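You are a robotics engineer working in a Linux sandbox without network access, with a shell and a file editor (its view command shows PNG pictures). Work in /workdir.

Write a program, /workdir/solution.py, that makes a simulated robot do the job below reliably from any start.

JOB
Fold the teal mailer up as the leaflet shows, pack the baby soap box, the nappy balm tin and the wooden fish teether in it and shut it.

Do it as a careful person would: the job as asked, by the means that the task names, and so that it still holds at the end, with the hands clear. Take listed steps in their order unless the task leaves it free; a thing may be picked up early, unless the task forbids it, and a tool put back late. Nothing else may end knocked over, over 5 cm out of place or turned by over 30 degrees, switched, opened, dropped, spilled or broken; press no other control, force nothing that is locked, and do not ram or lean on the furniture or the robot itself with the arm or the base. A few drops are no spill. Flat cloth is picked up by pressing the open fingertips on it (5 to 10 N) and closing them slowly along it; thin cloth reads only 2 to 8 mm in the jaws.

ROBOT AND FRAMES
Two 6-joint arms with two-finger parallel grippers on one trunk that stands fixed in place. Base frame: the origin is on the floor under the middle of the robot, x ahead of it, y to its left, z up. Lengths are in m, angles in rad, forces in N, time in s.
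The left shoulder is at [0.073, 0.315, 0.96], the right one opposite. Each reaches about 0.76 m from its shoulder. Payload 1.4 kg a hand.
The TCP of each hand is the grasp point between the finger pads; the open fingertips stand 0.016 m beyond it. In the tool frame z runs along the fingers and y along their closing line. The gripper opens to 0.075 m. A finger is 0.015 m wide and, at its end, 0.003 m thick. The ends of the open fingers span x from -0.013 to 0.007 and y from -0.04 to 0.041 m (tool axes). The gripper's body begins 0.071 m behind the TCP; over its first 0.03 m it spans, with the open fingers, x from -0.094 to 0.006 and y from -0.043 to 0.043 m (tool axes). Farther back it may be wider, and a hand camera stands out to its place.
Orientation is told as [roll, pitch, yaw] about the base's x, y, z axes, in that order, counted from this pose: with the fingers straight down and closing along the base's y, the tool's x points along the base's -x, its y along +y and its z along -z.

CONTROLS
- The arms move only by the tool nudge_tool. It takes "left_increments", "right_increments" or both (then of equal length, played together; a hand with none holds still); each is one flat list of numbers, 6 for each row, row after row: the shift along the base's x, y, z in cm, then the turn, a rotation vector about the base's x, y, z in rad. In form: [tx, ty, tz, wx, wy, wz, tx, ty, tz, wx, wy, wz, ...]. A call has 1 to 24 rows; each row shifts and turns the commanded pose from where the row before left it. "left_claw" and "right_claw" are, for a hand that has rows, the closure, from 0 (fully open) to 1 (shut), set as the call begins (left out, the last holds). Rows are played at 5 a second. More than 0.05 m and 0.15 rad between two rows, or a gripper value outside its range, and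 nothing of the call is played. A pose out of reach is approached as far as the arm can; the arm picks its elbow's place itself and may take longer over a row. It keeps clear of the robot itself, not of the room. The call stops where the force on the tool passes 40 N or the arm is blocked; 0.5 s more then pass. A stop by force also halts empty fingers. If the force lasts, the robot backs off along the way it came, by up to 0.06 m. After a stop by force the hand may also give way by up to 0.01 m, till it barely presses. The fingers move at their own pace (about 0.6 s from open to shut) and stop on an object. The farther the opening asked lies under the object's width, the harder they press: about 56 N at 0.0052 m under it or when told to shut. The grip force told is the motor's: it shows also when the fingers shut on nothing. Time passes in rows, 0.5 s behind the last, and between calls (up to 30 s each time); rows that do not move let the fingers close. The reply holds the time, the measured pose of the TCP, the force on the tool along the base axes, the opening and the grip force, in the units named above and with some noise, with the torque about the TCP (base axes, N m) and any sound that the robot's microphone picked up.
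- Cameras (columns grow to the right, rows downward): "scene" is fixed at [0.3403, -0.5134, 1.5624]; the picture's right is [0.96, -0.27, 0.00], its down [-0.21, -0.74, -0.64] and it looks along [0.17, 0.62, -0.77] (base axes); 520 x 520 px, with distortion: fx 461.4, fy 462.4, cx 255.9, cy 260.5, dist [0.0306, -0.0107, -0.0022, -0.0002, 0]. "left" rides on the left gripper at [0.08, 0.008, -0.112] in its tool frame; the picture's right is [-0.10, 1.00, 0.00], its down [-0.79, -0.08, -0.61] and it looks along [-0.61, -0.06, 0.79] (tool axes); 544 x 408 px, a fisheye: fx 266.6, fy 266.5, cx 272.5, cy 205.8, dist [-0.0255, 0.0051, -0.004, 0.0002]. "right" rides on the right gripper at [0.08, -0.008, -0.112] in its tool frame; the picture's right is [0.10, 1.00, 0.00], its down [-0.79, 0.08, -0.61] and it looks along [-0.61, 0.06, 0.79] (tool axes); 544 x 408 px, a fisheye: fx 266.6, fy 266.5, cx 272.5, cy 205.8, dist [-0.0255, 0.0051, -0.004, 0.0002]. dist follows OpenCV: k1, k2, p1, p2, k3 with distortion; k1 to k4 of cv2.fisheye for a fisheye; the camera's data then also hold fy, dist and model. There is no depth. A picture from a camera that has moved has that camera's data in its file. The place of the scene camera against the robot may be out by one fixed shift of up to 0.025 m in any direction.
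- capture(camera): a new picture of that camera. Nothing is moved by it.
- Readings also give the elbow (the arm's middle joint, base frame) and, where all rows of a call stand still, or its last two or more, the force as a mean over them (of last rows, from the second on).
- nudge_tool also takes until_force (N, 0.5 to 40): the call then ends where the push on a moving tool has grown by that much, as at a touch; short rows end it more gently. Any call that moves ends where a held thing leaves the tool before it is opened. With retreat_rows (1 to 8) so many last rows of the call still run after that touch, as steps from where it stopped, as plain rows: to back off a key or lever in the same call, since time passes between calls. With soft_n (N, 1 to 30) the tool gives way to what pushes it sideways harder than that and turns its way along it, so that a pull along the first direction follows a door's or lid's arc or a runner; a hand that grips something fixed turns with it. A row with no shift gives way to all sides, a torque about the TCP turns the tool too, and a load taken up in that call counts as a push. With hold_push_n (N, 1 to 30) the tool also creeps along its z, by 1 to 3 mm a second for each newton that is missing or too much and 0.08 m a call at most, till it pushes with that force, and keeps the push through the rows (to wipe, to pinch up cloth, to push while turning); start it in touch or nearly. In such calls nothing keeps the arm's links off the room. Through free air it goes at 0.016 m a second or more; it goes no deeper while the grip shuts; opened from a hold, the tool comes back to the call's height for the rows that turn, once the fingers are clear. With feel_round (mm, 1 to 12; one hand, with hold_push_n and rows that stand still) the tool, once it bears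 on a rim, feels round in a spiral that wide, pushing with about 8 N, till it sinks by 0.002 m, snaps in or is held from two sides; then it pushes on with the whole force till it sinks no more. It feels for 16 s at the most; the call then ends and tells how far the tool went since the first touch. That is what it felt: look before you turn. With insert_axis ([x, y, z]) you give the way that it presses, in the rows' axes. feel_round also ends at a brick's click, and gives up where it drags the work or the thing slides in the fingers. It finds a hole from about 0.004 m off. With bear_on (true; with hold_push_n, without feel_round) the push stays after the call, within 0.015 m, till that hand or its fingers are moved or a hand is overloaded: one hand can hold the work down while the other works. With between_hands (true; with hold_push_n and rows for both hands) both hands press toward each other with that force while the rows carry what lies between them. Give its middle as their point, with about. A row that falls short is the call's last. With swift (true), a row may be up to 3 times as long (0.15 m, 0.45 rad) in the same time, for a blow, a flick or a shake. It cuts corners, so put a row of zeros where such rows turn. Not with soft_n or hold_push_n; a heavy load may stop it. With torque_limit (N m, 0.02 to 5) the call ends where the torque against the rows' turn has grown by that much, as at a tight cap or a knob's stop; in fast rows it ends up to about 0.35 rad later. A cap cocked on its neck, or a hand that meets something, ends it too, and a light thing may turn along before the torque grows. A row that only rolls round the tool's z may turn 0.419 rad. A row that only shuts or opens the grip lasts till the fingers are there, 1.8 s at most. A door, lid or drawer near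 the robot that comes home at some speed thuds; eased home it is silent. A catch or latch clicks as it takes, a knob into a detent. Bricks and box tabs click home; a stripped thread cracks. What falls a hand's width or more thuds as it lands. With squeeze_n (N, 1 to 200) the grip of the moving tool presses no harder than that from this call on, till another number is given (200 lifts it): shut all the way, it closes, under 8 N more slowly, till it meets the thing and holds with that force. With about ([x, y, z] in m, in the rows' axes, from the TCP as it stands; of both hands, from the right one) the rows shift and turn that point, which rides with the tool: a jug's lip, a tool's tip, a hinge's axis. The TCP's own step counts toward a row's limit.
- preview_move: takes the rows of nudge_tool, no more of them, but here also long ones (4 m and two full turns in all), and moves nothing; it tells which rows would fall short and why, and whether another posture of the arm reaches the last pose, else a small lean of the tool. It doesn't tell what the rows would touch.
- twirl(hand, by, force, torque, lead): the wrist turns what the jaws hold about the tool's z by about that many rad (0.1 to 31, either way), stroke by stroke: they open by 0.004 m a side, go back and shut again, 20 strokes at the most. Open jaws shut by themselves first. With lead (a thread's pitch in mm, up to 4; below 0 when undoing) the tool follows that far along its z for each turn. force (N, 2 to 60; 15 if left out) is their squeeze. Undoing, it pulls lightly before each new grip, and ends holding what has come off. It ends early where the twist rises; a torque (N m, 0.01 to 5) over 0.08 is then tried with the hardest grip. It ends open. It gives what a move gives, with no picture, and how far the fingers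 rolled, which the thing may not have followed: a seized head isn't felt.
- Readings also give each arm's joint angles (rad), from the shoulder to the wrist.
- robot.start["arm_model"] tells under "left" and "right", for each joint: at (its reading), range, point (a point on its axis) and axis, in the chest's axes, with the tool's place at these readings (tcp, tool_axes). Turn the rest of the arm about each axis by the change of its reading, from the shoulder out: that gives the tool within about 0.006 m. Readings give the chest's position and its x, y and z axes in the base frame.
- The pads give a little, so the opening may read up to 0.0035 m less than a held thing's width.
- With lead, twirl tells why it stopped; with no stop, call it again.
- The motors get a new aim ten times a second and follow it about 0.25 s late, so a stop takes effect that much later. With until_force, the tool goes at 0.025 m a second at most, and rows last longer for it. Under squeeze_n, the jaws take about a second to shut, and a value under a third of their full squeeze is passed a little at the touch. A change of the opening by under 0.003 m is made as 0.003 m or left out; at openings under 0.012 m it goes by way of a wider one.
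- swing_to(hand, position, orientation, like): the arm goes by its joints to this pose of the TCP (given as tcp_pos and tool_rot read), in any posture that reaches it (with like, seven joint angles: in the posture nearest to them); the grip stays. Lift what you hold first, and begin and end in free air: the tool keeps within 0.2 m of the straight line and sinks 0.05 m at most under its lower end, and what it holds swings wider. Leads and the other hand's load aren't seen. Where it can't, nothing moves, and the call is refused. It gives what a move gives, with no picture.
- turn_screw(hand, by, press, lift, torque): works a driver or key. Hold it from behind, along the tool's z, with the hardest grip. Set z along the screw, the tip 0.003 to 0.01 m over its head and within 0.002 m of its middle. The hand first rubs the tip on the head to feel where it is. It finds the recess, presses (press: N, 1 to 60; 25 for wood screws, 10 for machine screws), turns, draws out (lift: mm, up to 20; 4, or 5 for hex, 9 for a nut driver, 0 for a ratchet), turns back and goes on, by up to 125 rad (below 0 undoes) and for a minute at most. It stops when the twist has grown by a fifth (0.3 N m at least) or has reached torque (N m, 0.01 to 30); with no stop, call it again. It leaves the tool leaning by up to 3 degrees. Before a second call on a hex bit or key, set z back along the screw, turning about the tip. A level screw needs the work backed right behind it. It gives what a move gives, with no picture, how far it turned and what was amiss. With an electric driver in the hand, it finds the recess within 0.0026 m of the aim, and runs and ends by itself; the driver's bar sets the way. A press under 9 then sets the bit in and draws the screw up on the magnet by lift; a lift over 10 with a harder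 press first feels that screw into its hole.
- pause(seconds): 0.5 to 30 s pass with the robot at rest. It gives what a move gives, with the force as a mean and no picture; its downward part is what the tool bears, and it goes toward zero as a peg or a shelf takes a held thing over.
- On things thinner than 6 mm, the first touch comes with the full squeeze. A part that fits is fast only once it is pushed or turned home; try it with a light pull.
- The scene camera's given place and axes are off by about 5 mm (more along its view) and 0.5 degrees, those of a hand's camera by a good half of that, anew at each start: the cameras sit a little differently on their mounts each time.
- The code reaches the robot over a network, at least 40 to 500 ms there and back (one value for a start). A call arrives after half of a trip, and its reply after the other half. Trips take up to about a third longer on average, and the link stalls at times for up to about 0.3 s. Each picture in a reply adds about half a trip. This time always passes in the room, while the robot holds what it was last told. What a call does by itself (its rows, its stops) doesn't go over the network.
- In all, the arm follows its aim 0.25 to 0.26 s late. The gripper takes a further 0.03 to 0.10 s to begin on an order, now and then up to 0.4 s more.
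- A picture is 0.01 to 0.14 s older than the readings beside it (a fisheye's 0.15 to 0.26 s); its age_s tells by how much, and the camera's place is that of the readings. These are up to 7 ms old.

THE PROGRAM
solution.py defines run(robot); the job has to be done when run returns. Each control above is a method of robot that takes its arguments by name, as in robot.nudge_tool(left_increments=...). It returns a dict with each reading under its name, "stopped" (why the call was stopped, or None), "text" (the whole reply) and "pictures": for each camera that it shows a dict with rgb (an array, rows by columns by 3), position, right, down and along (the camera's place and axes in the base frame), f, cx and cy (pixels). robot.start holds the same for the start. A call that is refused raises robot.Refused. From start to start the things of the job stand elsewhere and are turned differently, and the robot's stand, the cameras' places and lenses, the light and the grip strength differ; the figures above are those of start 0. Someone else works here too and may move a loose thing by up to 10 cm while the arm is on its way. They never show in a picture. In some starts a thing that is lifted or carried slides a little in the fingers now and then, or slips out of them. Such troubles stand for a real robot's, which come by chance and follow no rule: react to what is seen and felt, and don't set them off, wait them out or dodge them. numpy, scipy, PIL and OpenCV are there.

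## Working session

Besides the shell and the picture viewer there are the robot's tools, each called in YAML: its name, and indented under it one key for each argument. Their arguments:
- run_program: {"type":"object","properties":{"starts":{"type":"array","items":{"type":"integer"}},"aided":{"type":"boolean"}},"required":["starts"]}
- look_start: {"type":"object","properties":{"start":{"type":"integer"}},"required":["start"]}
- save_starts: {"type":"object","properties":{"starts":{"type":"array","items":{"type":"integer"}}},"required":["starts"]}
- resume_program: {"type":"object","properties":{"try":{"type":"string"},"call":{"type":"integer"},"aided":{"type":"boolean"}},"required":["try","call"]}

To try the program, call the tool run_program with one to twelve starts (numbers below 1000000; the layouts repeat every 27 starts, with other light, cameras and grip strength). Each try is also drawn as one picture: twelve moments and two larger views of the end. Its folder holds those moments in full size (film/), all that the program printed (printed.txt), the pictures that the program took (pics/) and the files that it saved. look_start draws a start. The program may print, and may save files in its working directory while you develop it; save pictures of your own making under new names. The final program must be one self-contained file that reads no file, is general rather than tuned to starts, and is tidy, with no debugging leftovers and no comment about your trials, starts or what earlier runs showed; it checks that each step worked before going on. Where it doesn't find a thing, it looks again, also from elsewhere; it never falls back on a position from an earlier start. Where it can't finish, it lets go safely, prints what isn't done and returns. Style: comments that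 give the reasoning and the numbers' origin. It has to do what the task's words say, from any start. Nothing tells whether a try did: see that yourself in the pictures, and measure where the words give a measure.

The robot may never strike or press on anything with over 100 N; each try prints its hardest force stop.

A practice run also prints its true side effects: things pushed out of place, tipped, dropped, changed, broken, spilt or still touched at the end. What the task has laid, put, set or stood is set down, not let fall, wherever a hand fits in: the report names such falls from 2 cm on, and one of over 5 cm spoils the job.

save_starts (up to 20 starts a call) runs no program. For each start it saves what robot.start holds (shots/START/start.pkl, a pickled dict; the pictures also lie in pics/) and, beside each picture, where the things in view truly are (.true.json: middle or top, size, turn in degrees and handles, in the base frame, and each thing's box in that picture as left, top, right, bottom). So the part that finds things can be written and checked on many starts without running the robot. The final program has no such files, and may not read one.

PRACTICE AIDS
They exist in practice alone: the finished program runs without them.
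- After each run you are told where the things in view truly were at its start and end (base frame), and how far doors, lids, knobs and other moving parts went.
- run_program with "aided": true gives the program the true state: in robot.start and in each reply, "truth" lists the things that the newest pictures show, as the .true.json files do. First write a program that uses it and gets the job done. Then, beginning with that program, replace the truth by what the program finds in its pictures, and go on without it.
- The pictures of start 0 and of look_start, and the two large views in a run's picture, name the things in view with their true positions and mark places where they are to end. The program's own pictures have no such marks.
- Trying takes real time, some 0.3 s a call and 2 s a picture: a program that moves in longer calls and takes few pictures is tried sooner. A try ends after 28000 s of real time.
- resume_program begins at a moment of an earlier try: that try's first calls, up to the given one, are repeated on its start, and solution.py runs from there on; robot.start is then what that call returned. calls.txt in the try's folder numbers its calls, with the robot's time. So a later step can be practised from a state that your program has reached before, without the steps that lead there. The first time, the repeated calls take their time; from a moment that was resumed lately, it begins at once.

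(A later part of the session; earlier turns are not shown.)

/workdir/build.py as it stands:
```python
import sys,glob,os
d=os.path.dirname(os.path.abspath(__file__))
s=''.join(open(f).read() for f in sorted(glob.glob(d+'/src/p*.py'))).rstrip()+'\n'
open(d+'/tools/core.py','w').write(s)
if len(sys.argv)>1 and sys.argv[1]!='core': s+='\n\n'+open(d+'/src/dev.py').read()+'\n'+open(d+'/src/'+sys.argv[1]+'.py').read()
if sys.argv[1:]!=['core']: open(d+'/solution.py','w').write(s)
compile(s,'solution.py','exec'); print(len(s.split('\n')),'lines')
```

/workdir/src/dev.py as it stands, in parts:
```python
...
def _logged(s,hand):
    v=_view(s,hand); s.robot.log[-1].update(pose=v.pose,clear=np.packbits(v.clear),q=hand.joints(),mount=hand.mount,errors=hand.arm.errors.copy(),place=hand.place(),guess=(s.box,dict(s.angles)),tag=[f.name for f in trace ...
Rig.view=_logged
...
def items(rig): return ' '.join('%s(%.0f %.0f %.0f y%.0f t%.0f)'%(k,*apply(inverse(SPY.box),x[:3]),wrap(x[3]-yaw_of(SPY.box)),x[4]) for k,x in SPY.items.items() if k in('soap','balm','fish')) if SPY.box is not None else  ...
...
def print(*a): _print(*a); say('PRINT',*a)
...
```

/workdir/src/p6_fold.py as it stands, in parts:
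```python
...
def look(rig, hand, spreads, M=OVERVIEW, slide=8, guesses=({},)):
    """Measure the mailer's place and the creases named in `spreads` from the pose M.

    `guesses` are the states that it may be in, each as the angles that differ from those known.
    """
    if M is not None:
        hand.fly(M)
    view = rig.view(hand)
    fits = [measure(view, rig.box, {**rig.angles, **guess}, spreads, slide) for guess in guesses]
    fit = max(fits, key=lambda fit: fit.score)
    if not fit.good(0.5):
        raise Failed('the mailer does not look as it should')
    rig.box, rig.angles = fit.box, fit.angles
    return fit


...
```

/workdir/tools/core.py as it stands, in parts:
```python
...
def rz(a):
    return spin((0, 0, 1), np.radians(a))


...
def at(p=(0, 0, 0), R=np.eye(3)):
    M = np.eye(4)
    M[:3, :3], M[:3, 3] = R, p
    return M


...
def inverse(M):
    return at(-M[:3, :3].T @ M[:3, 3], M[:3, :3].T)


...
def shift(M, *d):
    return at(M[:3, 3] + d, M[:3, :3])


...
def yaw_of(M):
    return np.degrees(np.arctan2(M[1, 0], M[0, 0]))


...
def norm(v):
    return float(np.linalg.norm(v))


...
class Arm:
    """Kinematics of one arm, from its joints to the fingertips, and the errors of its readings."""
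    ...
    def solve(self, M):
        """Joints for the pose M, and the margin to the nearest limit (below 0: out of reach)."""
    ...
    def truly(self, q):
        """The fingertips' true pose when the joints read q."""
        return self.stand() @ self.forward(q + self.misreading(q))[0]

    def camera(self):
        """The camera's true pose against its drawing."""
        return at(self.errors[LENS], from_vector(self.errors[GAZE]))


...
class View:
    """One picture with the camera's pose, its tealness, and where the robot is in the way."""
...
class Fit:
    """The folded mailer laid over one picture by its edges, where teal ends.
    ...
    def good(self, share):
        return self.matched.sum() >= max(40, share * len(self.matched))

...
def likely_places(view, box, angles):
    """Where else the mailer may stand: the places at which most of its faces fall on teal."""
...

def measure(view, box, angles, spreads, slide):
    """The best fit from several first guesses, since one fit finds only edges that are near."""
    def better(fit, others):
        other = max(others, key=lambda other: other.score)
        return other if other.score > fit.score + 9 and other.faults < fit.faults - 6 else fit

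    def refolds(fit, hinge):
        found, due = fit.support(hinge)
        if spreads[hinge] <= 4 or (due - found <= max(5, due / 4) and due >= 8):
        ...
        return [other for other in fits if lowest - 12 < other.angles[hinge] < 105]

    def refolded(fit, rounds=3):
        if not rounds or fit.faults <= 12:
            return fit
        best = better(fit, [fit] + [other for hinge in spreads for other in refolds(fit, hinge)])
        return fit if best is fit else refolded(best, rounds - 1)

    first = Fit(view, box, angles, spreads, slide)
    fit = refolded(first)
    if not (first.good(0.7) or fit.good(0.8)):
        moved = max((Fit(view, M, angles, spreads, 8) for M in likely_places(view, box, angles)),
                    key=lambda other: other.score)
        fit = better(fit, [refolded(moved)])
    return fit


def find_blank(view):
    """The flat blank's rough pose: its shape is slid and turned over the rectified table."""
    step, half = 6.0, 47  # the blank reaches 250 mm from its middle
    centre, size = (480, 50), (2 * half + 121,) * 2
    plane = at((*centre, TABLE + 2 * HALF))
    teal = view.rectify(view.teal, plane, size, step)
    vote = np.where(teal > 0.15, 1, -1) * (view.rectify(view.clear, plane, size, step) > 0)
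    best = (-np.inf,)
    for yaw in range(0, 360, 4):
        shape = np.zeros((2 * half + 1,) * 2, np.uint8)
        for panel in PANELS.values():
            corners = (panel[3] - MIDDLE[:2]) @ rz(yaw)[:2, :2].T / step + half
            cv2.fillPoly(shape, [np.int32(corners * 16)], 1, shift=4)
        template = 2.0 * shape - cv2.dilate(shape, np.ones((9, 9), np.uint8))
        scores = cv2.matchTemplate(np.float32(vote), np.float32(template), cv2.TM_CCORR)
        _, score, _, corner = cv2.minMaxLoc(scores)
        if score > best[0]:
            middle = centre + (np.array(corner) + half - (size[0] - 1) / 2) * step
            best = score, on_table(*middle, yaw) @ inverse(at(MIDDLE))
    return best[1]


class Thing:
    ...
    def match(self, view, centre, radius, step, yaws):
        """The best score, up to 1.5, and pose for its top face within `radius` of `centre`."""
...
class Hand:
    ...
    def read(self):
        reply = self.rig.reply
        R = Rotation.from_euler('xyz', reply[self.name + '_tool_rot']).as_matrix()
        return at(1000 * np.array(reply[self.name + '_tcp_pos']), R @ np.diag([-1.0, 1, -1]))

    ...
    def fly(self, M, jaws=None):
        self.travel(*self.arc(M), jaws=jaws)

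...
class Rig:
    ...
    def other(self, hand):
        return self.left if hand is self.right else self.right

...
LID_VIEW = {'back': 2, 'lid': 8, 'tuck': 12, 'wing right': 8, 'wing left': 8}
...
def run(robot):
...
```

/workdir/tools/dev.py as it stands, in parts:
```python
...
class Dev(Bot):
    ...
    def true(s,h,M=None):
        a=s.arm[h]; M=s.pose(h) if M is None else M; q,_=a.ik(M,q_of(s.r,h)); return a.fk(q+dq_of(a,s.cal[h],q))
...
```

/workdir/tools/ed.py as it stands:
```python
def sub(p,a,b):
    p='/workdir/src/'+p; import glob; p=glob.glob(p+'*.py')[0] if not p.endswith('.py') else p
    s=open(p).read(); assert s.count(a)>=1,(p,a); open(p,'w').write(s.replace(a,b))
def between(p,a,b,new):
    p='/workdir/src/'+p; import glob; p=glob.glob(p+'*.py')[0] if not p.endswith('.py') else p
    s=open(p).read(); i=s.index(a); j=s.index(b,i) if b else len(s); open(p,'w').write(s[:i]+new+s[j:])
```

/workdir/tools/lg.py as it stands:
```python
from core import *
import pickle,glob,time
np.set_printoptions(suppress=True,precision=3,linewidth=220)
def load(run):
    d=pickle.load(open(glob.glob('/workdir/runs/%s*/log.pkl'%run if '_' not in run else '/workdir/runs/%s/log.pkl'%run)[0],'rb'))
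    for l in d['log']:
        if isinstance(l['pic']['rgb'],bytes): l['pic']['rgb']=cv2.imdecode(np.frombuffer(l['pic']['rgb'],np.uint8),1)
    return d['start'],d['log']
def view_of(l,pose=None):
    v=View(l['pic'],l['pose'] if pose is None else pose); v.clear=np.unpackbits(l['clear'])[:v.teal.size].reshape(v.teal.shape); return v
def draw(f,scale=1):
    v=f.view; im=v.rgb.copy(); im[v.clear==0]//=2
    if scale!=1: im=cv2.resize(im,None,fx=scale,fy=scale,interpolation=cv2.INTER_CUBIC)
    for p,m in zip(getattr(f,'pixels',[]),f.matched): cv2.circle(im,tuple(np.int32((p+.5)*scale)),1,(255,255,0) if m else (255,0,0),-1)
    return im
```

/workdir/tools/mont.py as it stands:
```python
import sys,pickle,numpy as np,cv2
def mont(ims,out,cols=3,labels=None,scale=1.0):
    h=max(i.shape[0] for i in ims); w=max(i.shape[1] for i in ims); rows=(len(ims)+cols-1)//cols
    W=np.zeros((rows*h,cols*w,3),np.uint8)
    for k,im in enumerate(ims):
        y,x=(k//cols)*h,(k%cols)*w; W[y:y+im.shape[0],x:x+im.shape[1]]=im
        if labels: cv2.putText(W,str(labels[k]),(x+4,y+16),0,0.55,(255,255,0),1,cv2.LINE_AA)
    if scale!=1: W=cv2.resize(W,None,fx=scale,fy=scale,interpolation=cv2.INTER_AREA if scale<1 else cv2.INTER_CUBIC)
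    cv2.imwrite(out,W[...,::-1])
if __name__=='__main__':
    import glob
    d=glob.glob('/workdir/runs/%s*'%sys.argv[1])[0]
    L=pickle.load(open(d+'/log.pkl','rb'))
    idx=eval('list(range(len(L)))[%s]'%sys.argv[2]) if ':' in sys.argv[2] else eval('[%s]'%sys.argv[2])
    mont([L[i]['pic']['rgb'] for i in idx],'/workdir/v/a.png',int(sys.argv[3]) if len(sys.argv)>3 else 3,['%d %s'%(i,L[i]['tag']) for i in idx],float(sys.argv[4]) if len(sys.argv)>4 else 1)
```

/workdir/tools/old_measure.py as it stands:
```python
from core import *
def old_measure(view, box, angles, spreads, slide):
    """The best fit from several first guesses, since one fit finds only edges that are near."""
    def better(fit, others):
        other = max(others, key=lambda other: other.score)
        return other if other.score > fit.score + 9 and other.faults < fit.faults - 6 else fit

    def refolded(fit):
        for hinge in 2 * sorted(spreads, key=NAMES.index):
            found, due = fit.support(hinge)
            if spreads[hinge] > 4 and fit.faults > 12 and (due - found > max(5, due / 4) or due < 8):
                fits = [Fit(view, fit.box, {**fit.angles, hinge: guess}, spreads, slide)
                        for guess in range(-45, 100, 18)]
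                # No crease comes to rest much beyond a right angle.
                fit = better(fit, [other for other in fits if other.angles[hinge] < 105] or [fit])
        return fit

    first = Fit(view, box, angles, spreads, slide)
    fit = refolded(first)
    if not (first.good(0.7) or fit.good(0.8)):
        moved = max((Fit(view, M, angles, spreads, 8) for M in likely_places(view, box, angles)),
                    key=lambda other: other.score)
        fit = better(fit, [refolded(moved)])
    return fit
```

```bash
cd /workdir/tools && cat > w3.py <<'EOF'
from lg import *
from mont import mont
import json
st,log=load('134_start56'); L={l['n']:l for l in log}
arms={n:Arm(st,n) for n in('left','right')}
def view(f,n):
    j=json.load(open('../runs/133_start56/pics/%s.json'%f)); j['rgb']=cv2.imread('../runs/133_start56/pics/%s.png'%f)[...,::-1].copy()
    l=L[n]; arm=arms[l['cam']]; arm.errors=l['errors']
    C=at(1000*np.array(j['position']),Rotation.from_matrix(np.c_[j['right'],j['down'],j['along']]).as_matrix())
    q=arm.solve(C@inverse(l['mount']))[0]
    v=View(j,arm.truly(q)@l['mount']@arm.camera()); v.clear=view_of(l).clear; return v
box,ang=L[552]['guess']; ims=[]
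for f,n,up in [('538_right',552,{}),('548_right',562,{'wing right':89}),('555_right',571,{}),('563_left',579,{}),('575_right',571,{}),('583_left',579,{})]:
    v=view(f,n); ang={**ang,**up}; fit=measure(v,box,ang,LID_VIEW,8)
    print(f,fit.matched.sum(),len(fit.matched),fit.box[:2,3].round(),round(yaw_of(fit.box),1),{k:round(fit.angles[k]) for k in LID_VIEW}); box,ang=fit.box,fit.angles; ims.append(draw(fit))
mont(ims,'../v/a.png',3,['']*6,1)
EOF
python3 w3.py
```

```text
538_right 315 374 [407.  -2.] -90.4 {'back': 88, 'lid': 1, 'tuck': 11, 'wing right': 5, 'wing left': 2}
548_right 344 400 [403.   0.] -91.1 {'back': 90, 'lid': 1, 'tuck': 6, 'wing right': 93, 'wing left': 0}
555_right 172 333 [411.  -2.] -90.7 {'back': 91, 'lid': 1, 'tuck': 8, 'wing right': 100, 'wing left': 12}
563_left 155 328 [416.  -7.] -90.2 {'back': 93, 'lid': -4, 'tuck': 13, 'wing right': 78, 'wing left': 13}
575_right 180 324 [414.  -3.] -90.8 {'back': 93, 'lid': -8, 'tuck': 14, 'wing right': 78, 'wing left': 14}
583_left 262 340 [398.  -6.] -90.2 {'back': 92, 'lid': -18, 'tuck': 25, 'wing right': 94, 'wing left': -9}
```

View /workdir/v/a.png

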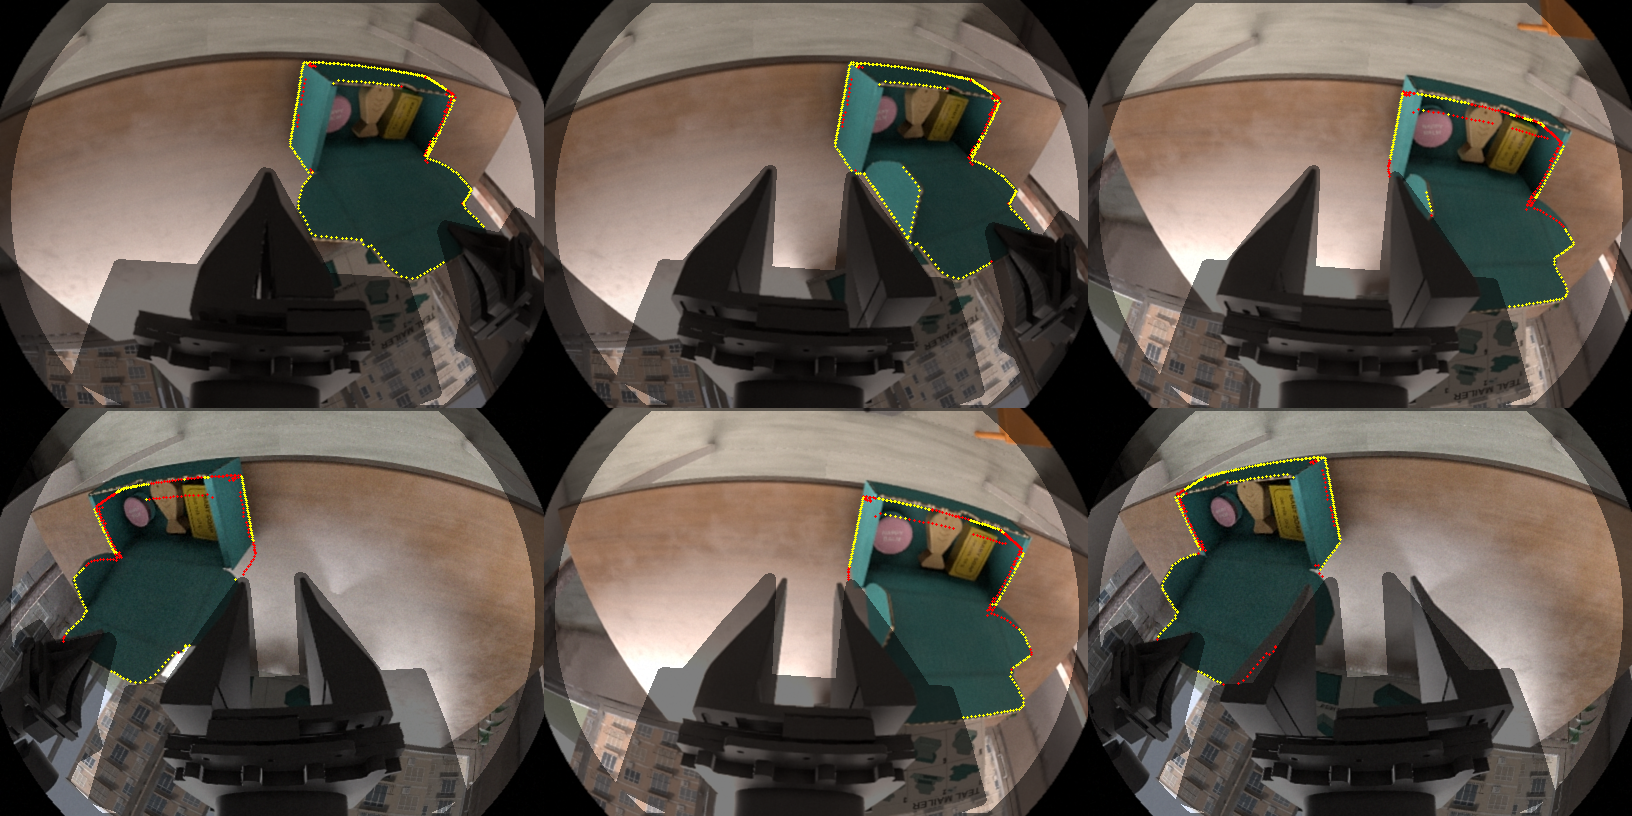

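```bash
cd /workdir && python3 - <<'EOF'
import re,glob,collections,numpy as np
D=collections.defaultdict(list)
for f in glob.glob('runs/12[129]_*/log.txt')+glob.glob('runs/134_*/log.txt')+glob.glob('runs/118_*/log.txt'):
    for l in open(f):
        m=re.match(r'#(\d+) look (\w+) (\w+) (\d+)/(\d+) err \((\S+) (\S+) (\S+)\) moved \((\S+) (\S+) (\S+)\)',l)
        if m: D[m[2]].append((int(m[4])/int(m[5]),np.hypot(float(m[6]),float(m[7])),np.hypot(float(m[9]),float(m[10])),f[5:16]+':'+m[1]))
for k,v in D.items():
    a=np.array([x[:3] for x in v]); print(k,len(v),'share',np.percentile(a[:,0],[0,5,50]).round(2),'err',np.percentile(a[:,1],[50,95,100]).round(1),'moved',np.percentile(a[:,2],[50,95,100]).round(1),[x[3]+' %.2f %.0f'%x[:2] for x in sorted(v)[:2] if x[0]<.7])
EOF
```

```text
lift_wing 72 share [0.93 0.94 0.97] err [1.2 2.2 3. ] moved [1.4 3.6 5. ] []
raise_back 62 share [0.55 0.92 0.96] err [ 1.   2.2 27.7] moved [ 2.2  4.1 14.1] ['118_start31:239 0.55 28']
raise_front 60 share [0.82 0.91 0.95] err [1.4 2.3 3.2] moved [2.8 9.1 9.5] []
fold_ears 118 share [0.78 0.86 0.92] err [2.  3.2 4.1] moved [2.9 7.3 8.2] []
raise_side 59 share [0.71 0.85 0.89] err [2.2 3.2 4.1] moved [3.2 4.1 5.4] []
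roll_side 63 share [0.77 0.83 0.9 ] err [2.2 3.6 4.5] moved [3.6 5.1 6.1] []
hold_front 39 share [0.69 0.8  0.9 ] err [3.  4.  5.1] moved [ 2.8  9.6 11.4] ['121_start34:454 0.69 4']
pack 178 share [0.75 0.8  0.84] err [2.  3.2 4.2] moved [2.2 4.  5.1] []
hold_side 63 share [0.75 0.81 0.85] err [2.2 3.2 9.5] moved [ 2.   5.6 70.1] []
pinch_tuck 58 share [0.81 0.82 0.85] err [3. 4. 5.] moved [ 4.1 10.2 11.2] []
fold_wing 116 share [0.8  0.81 0.84] err [3.6 4.6 5.4] moved [ 4.1 12.2 15.1] []
fold_tuck 29 share [0.79 0.8  0.84] err [2.2 3.4 4. ] moved [2.2 3.2 8.5] []
lower_lid 30 share [0.81 0.82 0.89] err [3.  4.1 6.3] moved [ 1.   3.2 87. ] []
tuck_in 30 share [0.74 0.81 0.9 ] err [ 5.   8.8 23. ] moved [ 3.3  7.9 29.2] []
see_lid 32 share [0.7  0.74 0.82] err [1.4 3.8 5.1] moved [ 7.9 13.9 19.2] ['122_start40:776 0.70 2']
bring_back 4 share [0.79 0.81 0.88] err [2.6 3.  3. ] moved [35.5 46.5 48. ] []
```

```bash
cd /workdir/tools && python3 - <<'EOF'
import re
s=open('core.py').read()
a=s.index('def measure('); b=s.index('def find_blank')
open('old_measure.py','w').write('from core import *\n'+s[a:b].replace('def measure(','def old_measure('))
EOF
cd .. && python3 - <<'EOF'
import sys; sys.path.insert(0,'tools')
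from ed import *
sub('p3_','''    first = Fit(view, box, angles, spreads, slide)
    fit = refolded(first)
    if not (first.good(0.7) or fit.good(0.8)):
        moved = max((Fit(view, M, angles, spreads, 8) for M in likely_places(view, box, angles)),
                    key=lambda other: other.score)
        fit = better(fit, [refolded(moved)])
    return fit
''','''    fit = Fit(view, box, angles, spreads, slide)
    if fit.good(0.78):
        return refolded(fit)
    # A wall's rim passes for its foot when the mailer has slid by some 15 mm.
    nearby = [box @ at(rz(turn) @ (16, 0, 0)) for turn in range(30, 360, 60)]
    moved = max((Fit(view, M, angles, spreads, 8) for M in nearby + likely_places(view, box, angles)),
                key=lambda other: other.score)
    return better(refolded(fit), [refolded(moved)])
''')
EOF
python3 build.py core; cd tools; python3 w3.py; cat > w4.py <<'EOF'
from lg import *
from old_measure import old_measure
import sys,os
from multiprocessing import Pool
os.environ['OMP_NUM_THREADS']='1'; cv2.setNumThreads(1)
def job(run):
    rng=np.random.default_rng(len(run)+int(run[-2:])); st,log=load(run); out=[]
    for l in log:
        if 'spreads' not in l or l['box'] is None or l['tilt']>2 or rng.random()>float(os.environ.get('P',.25)): continue
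        v=view_of(l); box,ang=l['guess']; sp=l['spreads']; true=l['ang']; T=l['G']@l['box']
        if 'outer left' in sp and 'top left' in sp or 'top right' in sp or not sp: continue
        ang={**ang,**{k:t for k,t in true.items() if abs(ang.get(k,0)-t)>25}}
        box=T@at(rz(rng.uniform(0,360))@(rng.uniform(10,30),0,0),rz(rng.normal()*3))
        if sp.get('lid',0)>4: ang['lid']=ang.get('lid',0)+rng.normal()*8
        r=[]
        for m in (old_measure,measure):
            t0=time.process_time(); f=m(v,box,ang,sp,l['slide']); r.append((round(norm((f.box-T)[:2,3])),round(f.matched.mean(),2),[(h,round(f.angles[h]),round(true.get(h,0))) for h in sp if abs(f.angles[h]-true.get(h,0))>15],round(time.process_time()-t0,1)))
        out.append((run,l['n'],l['tag'],r))
    return out
if __name__=='__main__':
    runs=[os.path.basename(d) for r in sys.argv[1:] for d in sorted(glob.glob('../runs/%s*'%r))]
    O=sum(Pool(2).map(job,runs,1),[])
    bad=lambda x: x[0]>7 or bool(x[2])
    print(len(O),'wrong old/new',[sum(bad(o[3][k]) for o in O) for k in (0,1)],'time',[round(np.mean([o[3][k][3] for o in O]),2) for k in (0,1)],[max([o[3][k][3] for o in O]) for k in (0,1)])
    for o in O:
        if bad(o[3][1]): print('  ',*o[:3],o[3][0],'->',o[3][1])
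EOF
time P=0.3 timeout 570 python3 w4.py 129 122 134
```

```text
2017 lines
538_right 315 374 [407.  -2.] -90.4 {'back': 88, 'lid': 1, 'tuck': 11, 'wing right': 5, 'wing left': 2}
548_right 344 400 [403.   0.] -91.1 {'back': 90, 'lid': 1, 'tuck': 6, 'wing right': 93, 'wing left': 0}
555_right 283 342 [390.  -1.] -91.1 {'back': 90, 'lid': -8, 'tuck': 15, 'wing right': 95, 'wing left': 2}
563_left 284 345 [393.  -6.] -90.2 {'back': 90, 'lid': -11, 'tuck': 22, 'wing right': 95, 'wing left': 2}
575_right 288 348 [393.  -3.] -90.8 {'back': 90, 'lid': -13, 'tuck': 19, 'wing right': 96, 'wing left': 2}
583_left 268 344 [396.  -6.] -90.6 {'back': 89, 'lid': -15, 'tuck': 25, 'wing right': 94, 'wing left': 2}
166 wrong old/new [24, 3] time [np.float64(1.43), np.float64(1.27)] [14.4, 12.2]
   129_start50 691 tuck_in (9, np.float64(0.83), [('tuck', 101, 139)], 5.1) -> (9, np.float64(0.83), [('tuck', 101, 139)], 11.9)
   122_start40 731 fold_tuck (2, np.float64(0.81), [('tuck', 110, 65)], 5.5) -> (2, np.float64(0.81), [('tuck', 110, 65)], 12.2)
   122_start47 170 raise_back (9, np.float64(0.79), [], 0.1) -> (9, np.float64(0.79), [], 0.1)
real	3m56.562s
user	7m37.542s
sys	0m2.982s
```

```bash
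cd /workdir && python3 - <<'EOF'
import sys; sys.path.insert(0,'tools')
from ed import *
sub('p3_','''    if fit.good(0.78):
        return refolded(fit)
    # A wall's rim passes for its foot when the mailer has slid by some 15 mm.
    nearby = [box @ at(rz(turn) @ (16, 0, 0)) for turn in range(30, 360, 60)]
    moved = max((Fit(view, M, angles, spreads, 8) for M in nearby + likely_places(view, box, angles)),
                key=lambda other: other.score)
''','''    if fit.good(0.8):
        return refolded(fit)
    # A wall's rim passes for its foot when the mailer has slid by some 15 mm.
    places = [box @ at(rz(turn) @ (16, 0, 0)) for turn in range(30, 360, 60)]
    places += likely_places(view, box, angles)
    moved = max((Fit(view, M, angles, spreads, 8) for M in places), key=lambda other: other.score)
''')
between('p6','    if M is not None:\n        hand.fly(M)\n    view = rig.view(hand)','    if not fit.good(0.5):','''    def fit_picture():
        view = rig.view(hand)
        return max((measure(view, rig.box, {**rig.angles, **guess}, spreads, slide)
                    for guess in guesses), key=lambda fit: fit.score)

    if M is not None:
        hand.fly(M)
    fit = fit_picture()
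    if M is not None and not fit.good(0.68):  # a true fit finds some four fifths of its edges
        hand.fly(shift(M, 30, -15, 35))
        fit = fit_picture()
''')
EOF
sed -i "s/not in('_logged','view','look','measure','_measure')/not in('_logged','view','look','measure','_measure','fit_picture')/" src/dev.py; sed -n 8,30p src/p6_fold.py; python3 build.py x_all
```

```text
def look(rig, hand, spreads, M=OVERVIEW, slide=8, guesses=({},)):
    """Measure the mailer's place and the creases named in `spreads` from the pose M.

    `guesses` are the states that it may be in, each as the angles that differ from those known.
    """
    def fit_picture():
        view = rig.view(hand)
        return max((measure(view, rig.box, {**rig.angles, **guess}, spreads, slide)
                    for guess in guesses), key=lambda fit: fit.score)

    if M is not None:
        hand.fly(M)
    fit = fit_picture()
    if M is not None and not fit.good(0.68):  # a true fit finds some four fifths of its edges
        hand.fly(shift(M, 30, -15, 35))
        fit = fit_picture()
    if not fit.good(0.5):
        raise Failed('the mailer does not look as it should')
    rig.box, rig.angles = fit.box, fit.angles
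    return fit

2171 lines
```

run_program:
  starts: [65,66,67,68,69,70,71,72,73,74]
  aided: true

```text
start 65: the program ran to its end; ended at 1001 s after 659 calls; force stops 1, the hardest at 40 N; side effects: none; picture: runs/135_start65/film.png
truly, at the start (base frame, m): teal mailer middle [0.424, 0.037, 0.741], turned -51.0 degrees; baby soap box middle [0.437, 0.555, 0.749], turned -126.0 degrees; teal mailer inside top [0.427, 0.04, 0.743], turned -51.0 degrees; nappy balm tin middle [0.507, 0.326, 0.749], turned 0.0 degrees; wooden fish teether middle [0.352, -0.33, 0.749], turned -146.0 degrees; teal mailer left back ear middle [0.409, 0.185, 0.741], turned to 0.0 degrees (shut 90.0, open 0.0); teal mailer left inner wall middle [0.3, 0.19, 0.741], turned to 0.0 degrees (shut 90.0, open 0.0); teal mailer left wall top middle [0.32, 0.165, 0.741], turned to 0.0 degrees (shut 90.0, open 0.0); teal mailer left outer wall middle [0.34, 0.14, 0.741], turned to -0.0 degrees (shut 90.0, open 0.0); teal mailer left lid wing middle [0.48, 0.229, 0.741], turned to 0.0 degrees (shut 90.0, open 0.0); teal mailer left front ear middle [0.283, 0.082, 0.741], turned to -0.0 degrees (shut 90.0, open 0.0); teal mailer back wall middle [0.489, 0.09, 0.741], turned to -0.0 degrees (shut 90.0, open 0.0); teal mailer lid middle [0.551, 0.141, 0.741], turned to -0.0 degrees (shut 90.0, open 0.0); teal mailer tuck flap middle [0.612, 0.191, 0.741], turned to -0.0 degrees (shut 90.0, open 0.0); teal mailer front wall middle [0.36, -0.015, 0.741], turned to -0.0 degrees (shut 90.0, open 0.0); teal mailer right lid wing middle [0.624, 0.054, 0.741], turned to 0.0 degrees (shut 90.0, open 0.0)
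truly, at the end (base frame, m): teal mailer middle [0.403, -0.008, 0.741], turned -88.0 degrees; baby soap box middle [0.406, 0.052, 0.752], turned 177.0 degrees; teal mailer inside top [0.407, -0.007, 0.743], turned -88.0 degrees; nappy balm tin middle [0.408, -0.074, 0.752], turned 3.0 degrees; wooden fish teether middle [0.405, -0.006, 0.752], turned -179.0 degrees; teal mailer right wall top middle [0.407, -0.108, 0.799], turned to 93.3 degrees (shut 90.0, open 0.0); teal mailer right outer wall middle [0.407, -0.111, 0.771], turned to 89.5 degrees (shut 90.0, open 0.0); teal mailer left wall top middle [0.4, 0.093, 0.799], turned to 92.0 degrees (shut 90.0, open 0.0); teal mailer right lid wing middle [0.407, -0.1, 0.776], turned to 88.9 degrees (shut 90.0, open 0.0); teal mailer right inner wall middle [0.407, -0.104, 0.771], turned to 86.0 degrees (shut 90.0, open 0.0); teal mailer left outer wall middle [0.4, 0.096, 0.771], turned to 89.5 degrees (shut 90.0, open 0.0); teal mailer left inner wall middle [0.4, 0.089, 0.771], turned to 87.3 degrees (shut 90.0, open 0.0); teal mailer lid middle [0.404, -0.008, 0.797], turned to 90.9 degrees (shut 90.0, open 0.0); teal mailer front wall middle [0.349, -0.01, 0.77], turned to 89.1 degrees (shut 90.0, open 0.0); teal mailer tuck flap middle [0.352, -0.01, 0.77], turned to 88.6 degrees (shut 90.0, open 0.0); teal mailer back wall middle [0.457, -0.006, 0.771], turned to 91.3 degrees (shut 90.0, open 0.0)
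truly, parts that move: teal mailer left back ear turns from 90 (shut) to 0 (open) degrees: 0 at the start, -39.7 to 166.7 on the way, 89.5 at the end; teal mailer left inner wall turns from 90 (shut) to 0 (open) degrees: 0 at the start, 0 to 111.3 on the way, 87.3 at the end; teal mailer left wall top turns from 90 (shut) to 0 (open) degrees: 0 at the start, 0 to 97.8 on the way, 92 at the end; teal mailer left outer wall turns from 90 (shut) to 0 (open) degrees: -0 at the start, -0 to 90.5 on the way, 89.5 at the end; teal mailer left lid wing turns from 90 (shut) to 0 (open) degrees: 0 at the start, 0 to 170.1 on the way, 88.9 at the end; teal mailer left front ear turns from 90 (shut) to 0 (open) degrees: -0 at the start, -0 to 160 on the way, 89.5 at the end; teal mailer back wall turns from 90 (shut) to 0 (open) degrees: -0 at the start, -0 to 161.6 on the way, 91.3 at the end; teal mailer lid turns from 90 (shut) to 0 (open) degrees: -0 at the start, -55.3 to 91.2 on the way, 90.9 at the end
roll_side: a move was stopped (stopped in row 2 (left hand): the force on the tool passed its limit at 40 N (the readings are from after the stop); the commanded pose is now the measured one); trying again
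ok 659

start 66: the program ran to its end; ended at 901 s after 611 calls; force stops 0; side effects: none; picture: runs/135_start66/film.png
truly, at the start (base frame, m): teal mailer middle [0.448, 0.012, 0.741], turned -90.0 degrees; baby soap box middle [0.377, 0.478, 0.749], turned -84.0 degrees; teal mailer inside top [0.452, 0.012, 0.743], turned -90.0 degrees; nappy balm tin middle [0.454, 0.332, 0.749], turned 109.0 degrees; wooden fish teether middle [0.579, -0.407, 0.749], turned -8.0 degrees; teal mailer left inner wall middle [0.449, 0.209, 0.741], turned to 0.0 degrees (shut 90.0, open 0.0); teal mailer left wall top middle [0.449, 0.177, 0.741], turned to 0.0 degrees (shut 90.0, open 0.0); teal mailer left front ear middle [0.367, 0.136, 0.741], turned to -0.0 degrees (shut 90.0, open 0.0); teal mailer left outer wall middle [0.448, 0.145, 0.741], turned to -0.0 degrees (shut 90.0, open 0.0); teal mailer right front ear middle [0.365, -0.111, 0.741], turned to -0.0 degrees (shut 90.0, open 0.0); teal mailer front wall middle [0.365, 0.013, 0.741], turned to 0.0 degrees (shut 90.0, open 0.0); teal mailer left back ear middle [0.53, 0.135, 0.741], turned to 0.0 degrees (shut 90.0, open 0.0); teal mailer right outer wall middle [0.447, -0.12, 0.741], turned to -0.0 degrees (shut 90.0, open 0.0); teal mailer right wall top middle [0.447, -0.153, 0.741], turned to 0.0 degrees (shut 90.0, open 0.0); teal mailer right inner wall middle [0.447, -0.184, 0.741], turned to 0.0 degrees (shut 90.0, open 0.0); teal mailer left lid wing middle [0.613, 0.125, 0.741], turned to 0.0 degrees (shut 90.0, open 0.0)
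truly, at the end (base frame, m): teal mailer middle [0.41, -0.011, 0.741], turned -89.0 degrees; baby soap box middle [0.415, 0.049, 0.752], turned 177.0 degrees; teal mailer inside top [0.414, -0.011, 0.743], turned -89.0 degrees; nappy balm tin middle [0.415, -0.071, 0.752], turned 109.0 degrees; wooden fish teether middle [0.413, -0.01, 0.752], turned 3.0 degrees; teal mailer right wall top middle [0.412, -0.111, 0.799], turned to 92.7 degrees (shut 90.0, open 0.0); teal mailer left wall top middle [0.408, 0.09, 0.799], turned to 93.0 degrees (shut 90.0, open 0.0); teal mailer right outer wall middle [0.412, -0.114, 0.771], turned to 89.5 degrees (shut 90.0, open 0.0); teal mailer right inner wall middle [0.412, -0.107, 0.771], turned to 86.6 degrees (shut 90.0, open 0.0); teal mailer right lid wing middle [0.412, -0.103, 0.776], turned to 89.5 degrees (shut 90.0, open 0.0); teal mailer left outer wall middle [0.408, 0.093, 0.771], turned to 89.5 degrees (shut 90.0, open 0.0); teal mailer left inner wall middle [0.408, 0.086, 0.771], turned to 86.3 degrees (shut 90.0, open 0.0); teal mailer left lid wing middle [0.408, 0.082, 0.776], turned to 89.0 degrees (shut 90.0, open 0.0); teal mailer lid middle [0.41, -0.011, 0.797], turned to 91.2 degrees (shut 90.0, open 0.0); teal mailer front wall middle [0.355, -0.012, 0.77], turned to 89.1 degrees (shut 90.0, open 0.0); teal mailer tuck flap middle [0.358, -0.012, 0.769], turned to 88.4 degrees (shut 90.0, open 0.0)
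truly, parts that move: teal mailer left inner wall turns from 90 (shut) to 0 (open) degrees: 0 at the start, 0 to 110.8 on the way, 86.3 at the end; teal mailer left wall top turns from 90 (shut) to 0 (open) degrees: 0 at the start, 0 to 97.9 on the way, 93 at the end; teal mailer left front ear turns from 90 (shut) to 0 (open) degrees: -0 at the start, -0 to 159.9 on the way, 89.5 at the end; teal mailer left outer wall turns from 90 (shut) to 0 (open) degrees: -0 at the start, -0 to 90.4 on the way, 89.5 at the end; teal mailer right front ear turns from 90 (shut) to 0 (open) degrees: -0 at the start, -0 to 172 on the way, 89.5 at the end; teal mailer front wall turns from 90 (shut) to 0 (open) degrees: 0 at the start, 0 to 116.5 on the way, 89.1 at the end; teal mailer left back ear turns from 90 (shut) to 0 (open) degrees: 0 at the start, -39.7 to 164.9 on the way, 89.5 at the end; teal mailer right outer wall turns from 90 (shut) to 0 (open) degrees: -0 at the start, -0 to 90.4 on the way, 89.5 at the end
ok 611

start 67: the program ran to its end; ended at 913 s after 619 calls; force stops 0; side effects: none; picture: runs/135_start67/film.png
truly, at the start (base frame, m): teal mailer middle [0.377, 0.026, 0.741], turned -56.0 degrees; baby soap box middle [0.519, 0.36, 0.749], turned 94.0 degrees; teal mailer inside top [0.38, 0.029, 0.743], turned -56.0 degrees; nappy balm tin middle [0.491, 0.491, 0.749], turned -19.0 degrees; wooden fish teether middle [0.653, -0.179, 0.749], turned -90.0 degrees; teal mailer left back ear middle [0.376, 0.175, 0.741], turned to 0.0 degrees (shut 90.0, open 0.0); teal mailer left inner wall middle [0.267, 0.19, 0.741], turned to 0.0 degrees (shut 90.0, open 0.0); teal mailer left wall top middle [0.285, 0.163, 0.741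], turned to 0.0 degrees (shut 90.0, open 0.0); teal mailer left lid wing middle [0.451, 0.212, 0.741], turned to 0.0 degrees (shut 90.0, open 0.0); teal mailer left outer wall middle [0.303, 0.136, 0.741], turned to -0.0 degrees (shut 90.0, open 0.0); teal mailer front wall middle [0.308, -0.02, 0.741], turned to -0.0 degrees (shut 90.0, open 0.0); teal mailer right front ear middle [0.378, -0.122, 0.741], turned to -0.0 degrees (shut 90.0, open 0.0); teal mailer left front ear middle [0.24, 0.084, 0.741], turned to -0.0 degrees (shut 90.0, open 0.0); teal mailer back wall middle [0.446, 0.073, 0.741], turned to -0.0 degrees (shut 90.0, open 0.0); teal mailer lid middle [0.513, 0.118, 0.741], turned to -0.0 degrees (shut 90.0, open 0.0); teal mailer right outer wall middle [0.451, -0.084, 0.741], turned to -0.0 degrees (shut 90.0, open 0.0)
truly, at the end (base frame, m): teal mailer middle [0.403, -0.004, 0.741], turned -88.0 degrees; baby soap box middle [0.407, 0.054, 0.752], turned 178.0 degrees; teal mailer inside top [0.407, -0.004, 0.743], turned -88.0 degrees; nappy balm tin middle [0.405, -0.067, 0.752], turned -19.0 degrees; wooden fish teether middle [0.403, -0.003, 0.752], turned -177.0 degrees; teal mailer right wall top middle [0.407, -0.104, 0.799], turned to 93.1 degrees (shut 90.0, open 0.0); teal mailer left wall top middle [0.399, 0.096, 0.799], turned to 92.4 degrees (shut 90.0, open 0.0); teal mailer right outer wall middle [0.407, -0.107, 0.771], turned to 89.5 degrees (shut 90.0, open 0.0); teal mailer right lid wing middle [0.407, -0.096, 0.776], turned to 89.1 degrees (shut 90.0, open 0.0); teal mailer right inner wall middle [0.407, -0.1, 0.771], turned to 86.2 degrees (shut 90.0, open 0.0); teal mailer left outer wall middle [0.399, 0.099,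 0.771], turned to 89.5 degrees (shut 90.0, open 0.0); teal mailer left lid wing middle [0.4, 0.088, 0.776], turned to 88.9 degrees (shut 90.0, open 0.0); teal mailer left inner wall middle [0.399, 0.092, 0.771], turned to 86.9 degrees (shut 90.0, open 0.0); teal mailer lid middle [0.403, -0.004, 0.797], turned to 90.9 degrees (shut 90.0, open 0.0); teal mailer front wall middle [0.348, -0.006, 0.77], turned to 89.1 degrees (shut 90.0, open 0.0); teal mailer tuck flap middle [0.351, -0.006, 0.77], turned to 88.7 degrees (shut 90.0, open 0.0)
truly, parts that move: teal mailer left back ear turns from 90 (shut) to 0 (open) degrees: 0 at the start, -39.5 to 166.5 on the way, 89.5 at the end; teal mailer left inner wall turns from 90 (shut) to 0 (open) degrees: 0 at the start, 0 to 102.2 on the way, 86.9 at the end; teal mailer left wall top turns from 90 (shut) to 0 (open) degrees: 0 at the start, 0 to 98.5 on the way, 92.4 at the end; teal mailer left lid wing turns from 90 (shut) to 0 (open) degrees: 0 at the start, 0 to 172 on the way, 88.9 at the end; teal mailer left outer wall turns from 90 (shut) to 0 (open) degrees: -0 at the start, -0.1 to 90.5 on the way, 89.5 at the end; teal mailer front wall turns from 90 (shut) to 0 (open) degrees: -0 at the start, -0 to 116.9 on the way, 89.1 at the end; teal mailer right front ear turns from 90 (shut) to 0 (open) degrees: -0 at the start, -0 to 172 on the way, 89.5 at the end; teal mailer left front ear turns from 90 (shut) to 0 (open) degrees: -0 at the start, -0 to 160.5 on the way, 89.5 at the end
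ok 619

start 68: the program ran to its end; ended at 1415 s after 839 calls; force stops 0; side effects: gift mailer lid is still touched; picture: runs/135_start68/film.png
truly, at the start (base frame, m): teal mailer middle [0.34, 0.135, 0.741], turned -74.0 degrees; baby soap box middle [0.669, 0.31, 0.749], turned 169.0 degrees; teal mailer inside top [0.344, 0.136, 0.743], turned -74.0 degrees; nappy balm tin middle [0.496, 0.458, 0.749], turned -103.0 degrees; wooden fish teether middle [0.393, -0.237, 0.749], turned 96.0 degrees; teal mailer left inner wall middle [0.286, 0.324, 0.741], turned to 0.0 degrees (shut 90.0, open 0.0); teal mailer left wall top middle [0.294, 0.293, 0.741], turned to 0.0 degrees (shut 90.0, open 0.0); teal mailer right front ear middle [0.297, -0.007, 0.741], turned to -0.0 degrees (shut 90.0, open 0.0); teal mailer left outer wall middle [0.303, 0.262, 0.741], turned to -0.0 degrees (shut 90.0, open 0.0); teal mailer left back ear middle [0.384, 0.276, 0.741], turned to 0.0 degrees (shut 90.0, open 0.0); teal mailer right outer wall middle [0.377, 0.008, 0.741], turned to -0.0 degrees (shut 90.0, open 0.0); teal mailer right wall top middle [0.386, -0.023, 0.741], turned to 0.0 degrees (shut 90.0, open 0.0); teal mailer left front ear middle [0.228, 0.231, 0.741], turned to -0.0 degrees (shut 90.0, open 0.0); teal mailer right inner wall middle [0.395, -0.054, 0.741], turned to 0.0 degrees (shut 90.0, open 0.0); teal mailer front wall middle [0.261, 0.112, 0.741], turned to 0.0 degrees (shut 90.0, open 0.0); teal mailer left lid wing middle [0.467, 0.29, 0.741], turned to 0.0 degrees (shut 90.0, open 0.0)
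truly, at the end (base frame, m): teal mailer middle [0.402, -0.013, 0.741], turned -88.0 degrees; baby soap box middle [0.4, 0.044, 0.752], turned 179.0 degrees; teal mailer tuck flap middle [0.351, -0.015, 0.795], turned to 99.6 degrees (shut 90.0, open 0.0); teal mailer lid middle [0.403, -0.013, 0.81], turned to 77.3 degrees (shut 90.0, open 0.0); teal mailer front wall middle [0.347, -0.016, 0.77], turned to 89.3 degrees (shut 90.0, open 0.0); teal mailer left lid wing middle [0.395, 0.079, 0.789], turned to 88.9 degrees (shut 90.0, open 0.0); teal mailer left wall top middle [0.398, 0.087, 0.799], turned to 91.0 degrees (shut 90.0, open 0.0); teal mailer left outer wall middle [0.398, 0.09, 0.771], turned to 89.5 degrees (shut 90.0, open 0.0); teal mailer back wall middle [0.455, -0.012, 0.771], turned to 91.0 degrees (shut 90.0, open 0.0); teal mailer right lid wing middle [0.402, -0.103, 0.79], turned to 95.8 degrees (shut 90.0, open 0.0); mailer leaflet middle [0.771, 0.032, 0.873], turned -98.0 degrees
truly, parts that move: teal mailer left inner wall turns from 90 (shut) to 0 (open) degrees: 0 at the start, 0 to 108.7 on the way, 88.3 at the end; teal mailer left wall top turns from 90 (shut) to 0 (open) degrees: 0 at the start, 0 to 99.8 on the way, 91 at the end; teal mailer right front ear turns from 90 (shut) to 0 (open) degrees: -0 at the start, -0 to 172 on the way, 89.5 at the end; teal mailer left outer wall turns from 90 (shut) to 0 (open) degrees: -0 at the start, -0.1 to 90.5 on the way, 89.5 at the end; teal mailer left back ear turns from 90 (shut) to 0 (open) degrees: 0 at the start, -40.2 to 166.1 on the way, 89.5 at the end; teal mailer right outer wall turns from 90 (shut) to 0 (open) degrees: -0 at the start, -0 to 90.4 on the way, 89.5 at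 the end; teal mailer right wall top turns from 90 (shut) to 0 (open) degrees: 0 at the start, 0 to 99.8 on the way, 91.9 at the end; teal mailer left front ear turns from 90 (shut) to 0 (open) degrees: -0 at the start, -0 to 162.8 on the way, 89.5 at the end
pack: a move was stopped (stopped in row 2 (left hand): the held thing left the tool; the commanded pose is now the measured one); trying again
shut_lid: the lid does not go down; trying again
shut_lid: the lid has not stayed shut; trying again
shut_lid: the lid does not go down; trying again
shut_lid: the lid does not go down; trying again
FAILED in shut_lid 836 Failed('the lid does not go down')

start 69: the program ran to its end; ended at 1373 s after 799 calls; force stops 0; side effects: none; picture: runs/135_start69/film.png
truly, at the start (base frame, m): teal mailer middle [0.398, 0.097, 0.741], turned -104.0 degrees; baby soap box middle [0.689, 0.457, 0.749], turned 110.0 degrees; teal mailer inside top [0.402, 0.096, 0.743], turned -104.0 degrees; nappy balm tin middle [0.53, 0.39, 0.749], turned -118.0 degrees; wooden fish teether middle [0.469, -0.148, 0.749], turned 128.0 degrees; teal mailer right front ear middle [0.29, -0.005, 0.741], turned to -0.0 degrees (shut 90.0, open 0.0); teal mailer right wall top middle [0.359, -0.064, 0.741], turned to 0.0 degrees (shut 90.0, open 0.0); teal mailer right outer wall middle [0.367, -0.032, 0.741], turned to 0.0 degrees (shut 90.0, open 0.0); teal mailer right inner wall middle [0.352, -0.095, 0.741], turned to 0.0 degrees (shut 90.0, open 0.0); teal mailer left front ear middle [0.348, 0.236, 0.741], turned to -0.0 degrees (shut 90.0, open 0.0); teal mailer front wall middle [0.318, 0.116, 0.741], turned to -0.0 degrees (shut 90.0, open 0.0); teal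 mailer right back ear middle [0.448, -0.043, 0.741], turned to 0.0 degrees (shut 90.0, open 0.0); teal mailer left outer wall middle [0.429, 0.225, 0.741], turned to -0.0 degrees (shut 90.0, open 0.0); teal mailer left wall top middle [0.437, 0.257, 0.741], turned to 0.0 degrees (shut 90.0, open 0.0); teal mailer left inner wall middle [0.444, 0.288, 0.741], turned to 0.0 degrees (shut 90.0, open 0.0); teal mailer back wall middle [0.479, 0.077, 0.741], turned to -0.0 degrees (shut 90.0, open 0.0)
truly, at the end (base frame, m): teal mailer middle [0.39, 0.005, 0.741], turned -88.0 degrees; baby soap box middle [0.387, 0.063, 0.752], turned -178.0 degrees; teal mailer inside top [0.394, 0.005, 0.743], turned -88.0 degrees; nappy balm tin middle [0.389, -0.058, 0.752], turned -117.0 degrees; wooden fish teether middle [0.394, 0.007, 0.752], turned -177.0 degrees; teal mailer right wall top middle [0.394, -0.095, 0.799], turned to 93.0 degrees (shut 90.0, open 0.0); teal mailer left wall top middle [0.386, 0.105, 0.8], turned to 90.3 degrees (shut 90.0, open 0.0); teal mailer right outer wall middle [0.394, -0.098, 0.771], turned to 89.5 degrees (shut 90.0, open 0.0); teal mailer left outer wall middle [0.386, 0.108, 0.771], turned to 89.5 degrees (shut 90.0, open 0.0); teal mailer right inner wall middle [0.394, -0.091, 0.771], turned to 86.3 degrees (shut 90.0, open 0.0); teal mailer right lid wing middle [0.394, -0.087, 0.776], turned to 89.7 degrees (shut 90.0, open 0.0); teal mailer left lid wing middle [0.387, 0.097, 0.776], turned to 88.9 degrees (shut 90.0, open 0.0); teal mailer left inner wall middle [0.386, 0.101, 0.771], turned to 89.0 degrees (shut 90.0, open 0.0); teal mailer lid middle [0.391, 0.005, 0.797], turned to 91.0 degrees (shut 90.0, open 0.0);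 teal mailer front wall middle [0.336, 0.003, 0.77], turned to 89.1 degrees (shut 90.0, open 0.0); teal mailer tuck flap middle [0.339, 0.003, 0.77], turned to 88.6 degrees (shut 90.0, open 0.0)
truly, parts that move: teal mailer right front ear turns from 90 (shut) to 0 (open) degrees: -0 at the start, -0 to 89.5 on the way, 89.5 at the end; teal mailer right wall top turns from 90 (shut) to 0 (open) degrees: 0 at the start, 0 to 93.5 on the way, 93 at the end; teal mailer right outer wall turns from 90 (shut) to 0 (open) degrees: 0 at the start, 0 to 90.4 on the way, 89.5 at the end; teal mailer right inner wall turns from 90 (shut) to 0 (open) degrees: 0 at the start, 0 to 86.3 on the way, 86.3 at the end; teal mailer left front ear turns from 90 (shut) to 0 (open) degrees: -0 at the start, -0 to 90 on the way, 89.5 at the end; teal mailer front wall turns from 90 (shut) to 0 (open) degrees: -0 at the start, -0 to 89.9 on the way, 89.1 at the end; teal mailer right back ear turns from 90 (shut) to 0 (open) degrees: 0 at the start, 0 to 89.5 on the way, 89.5 at the end; teal mailer left outer wall turns from 90 (shut) to 0 (open) degrees: -0 at the start, -0 to 90.5 on the way, 89.5 at the end
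park: the baby soap box could not be picked up; trying again
roll_side: the right side wall has not come up; trying again
ok 799

start 70: the program ran to its end; ended at 1022 s after 683 calls; force stops 0; side effects: none; picture: runs/135_start70/film.png
truly, at the start (base frame, m): teal mailer middle [0.451, -0.103, 0.741], turned -77.0 degrees; baby soap box middle [0.48, 0.35, 0.749], turned 101.0 degrees; teal mailer inside top [0.455, -0.102, 0.743], turned -77.0 degrees; nappy balm tin middle [0.566, 0.63, 0.749], turned 25.0 degrees; wooden fish teether middle [0.42, -0.402, 0.749], turned -60.0 degrees; teal mailer left inner wall middle [0.406, 0.088, 0.741], turned to 0.0 degrees (shut 90.0, open 0.0); teal mailer left wall top middle [0.413, 0.057, 0.741], turned to 0.0 degrees (shut 90.0, open 0.0); teal mailer left front ear middle [0.343, -0.002, 0.741], turned to -0.0 degrees (shut 90.0, open 0.0); teal mailer left outer wall middle [0.421, 0.025, 0.741], turned to -0.0 degrees (shut 90.0, open 0.0); teal mailer front wall middle [0.371, -0.123, 0.741], turned to 0.0 degrees (shut 90.0, open 0.0); teal mailer left back ear middle [0.502, 0.036, 0.741], turned to 0.0 degrees (shut 90.0, open 0.0); teal mailer right front ear middle [0.401, -0.243, 0.741], turned to -0.0 degrees (shut 90.0, open 0.0); teal mailer left lid wing middle [0.586, 0.045, 0.741], turned to 0.0 degrees (shut 90.0, open 0.0); teal mailer right outer wall middle [0.482, -0.232, 0.741], turned to -0.0 degrees (shut 90.0, open 0.0); teal mailer back wall middle [0.532, -0.084, 0.741], turned to -0.0 degrees (shut 90.0, open 0.0); teal mailer right wall top middle [0.49, -0.264, 0.741], turned to 0.0 degrees (shut 90.0, open 0.0)
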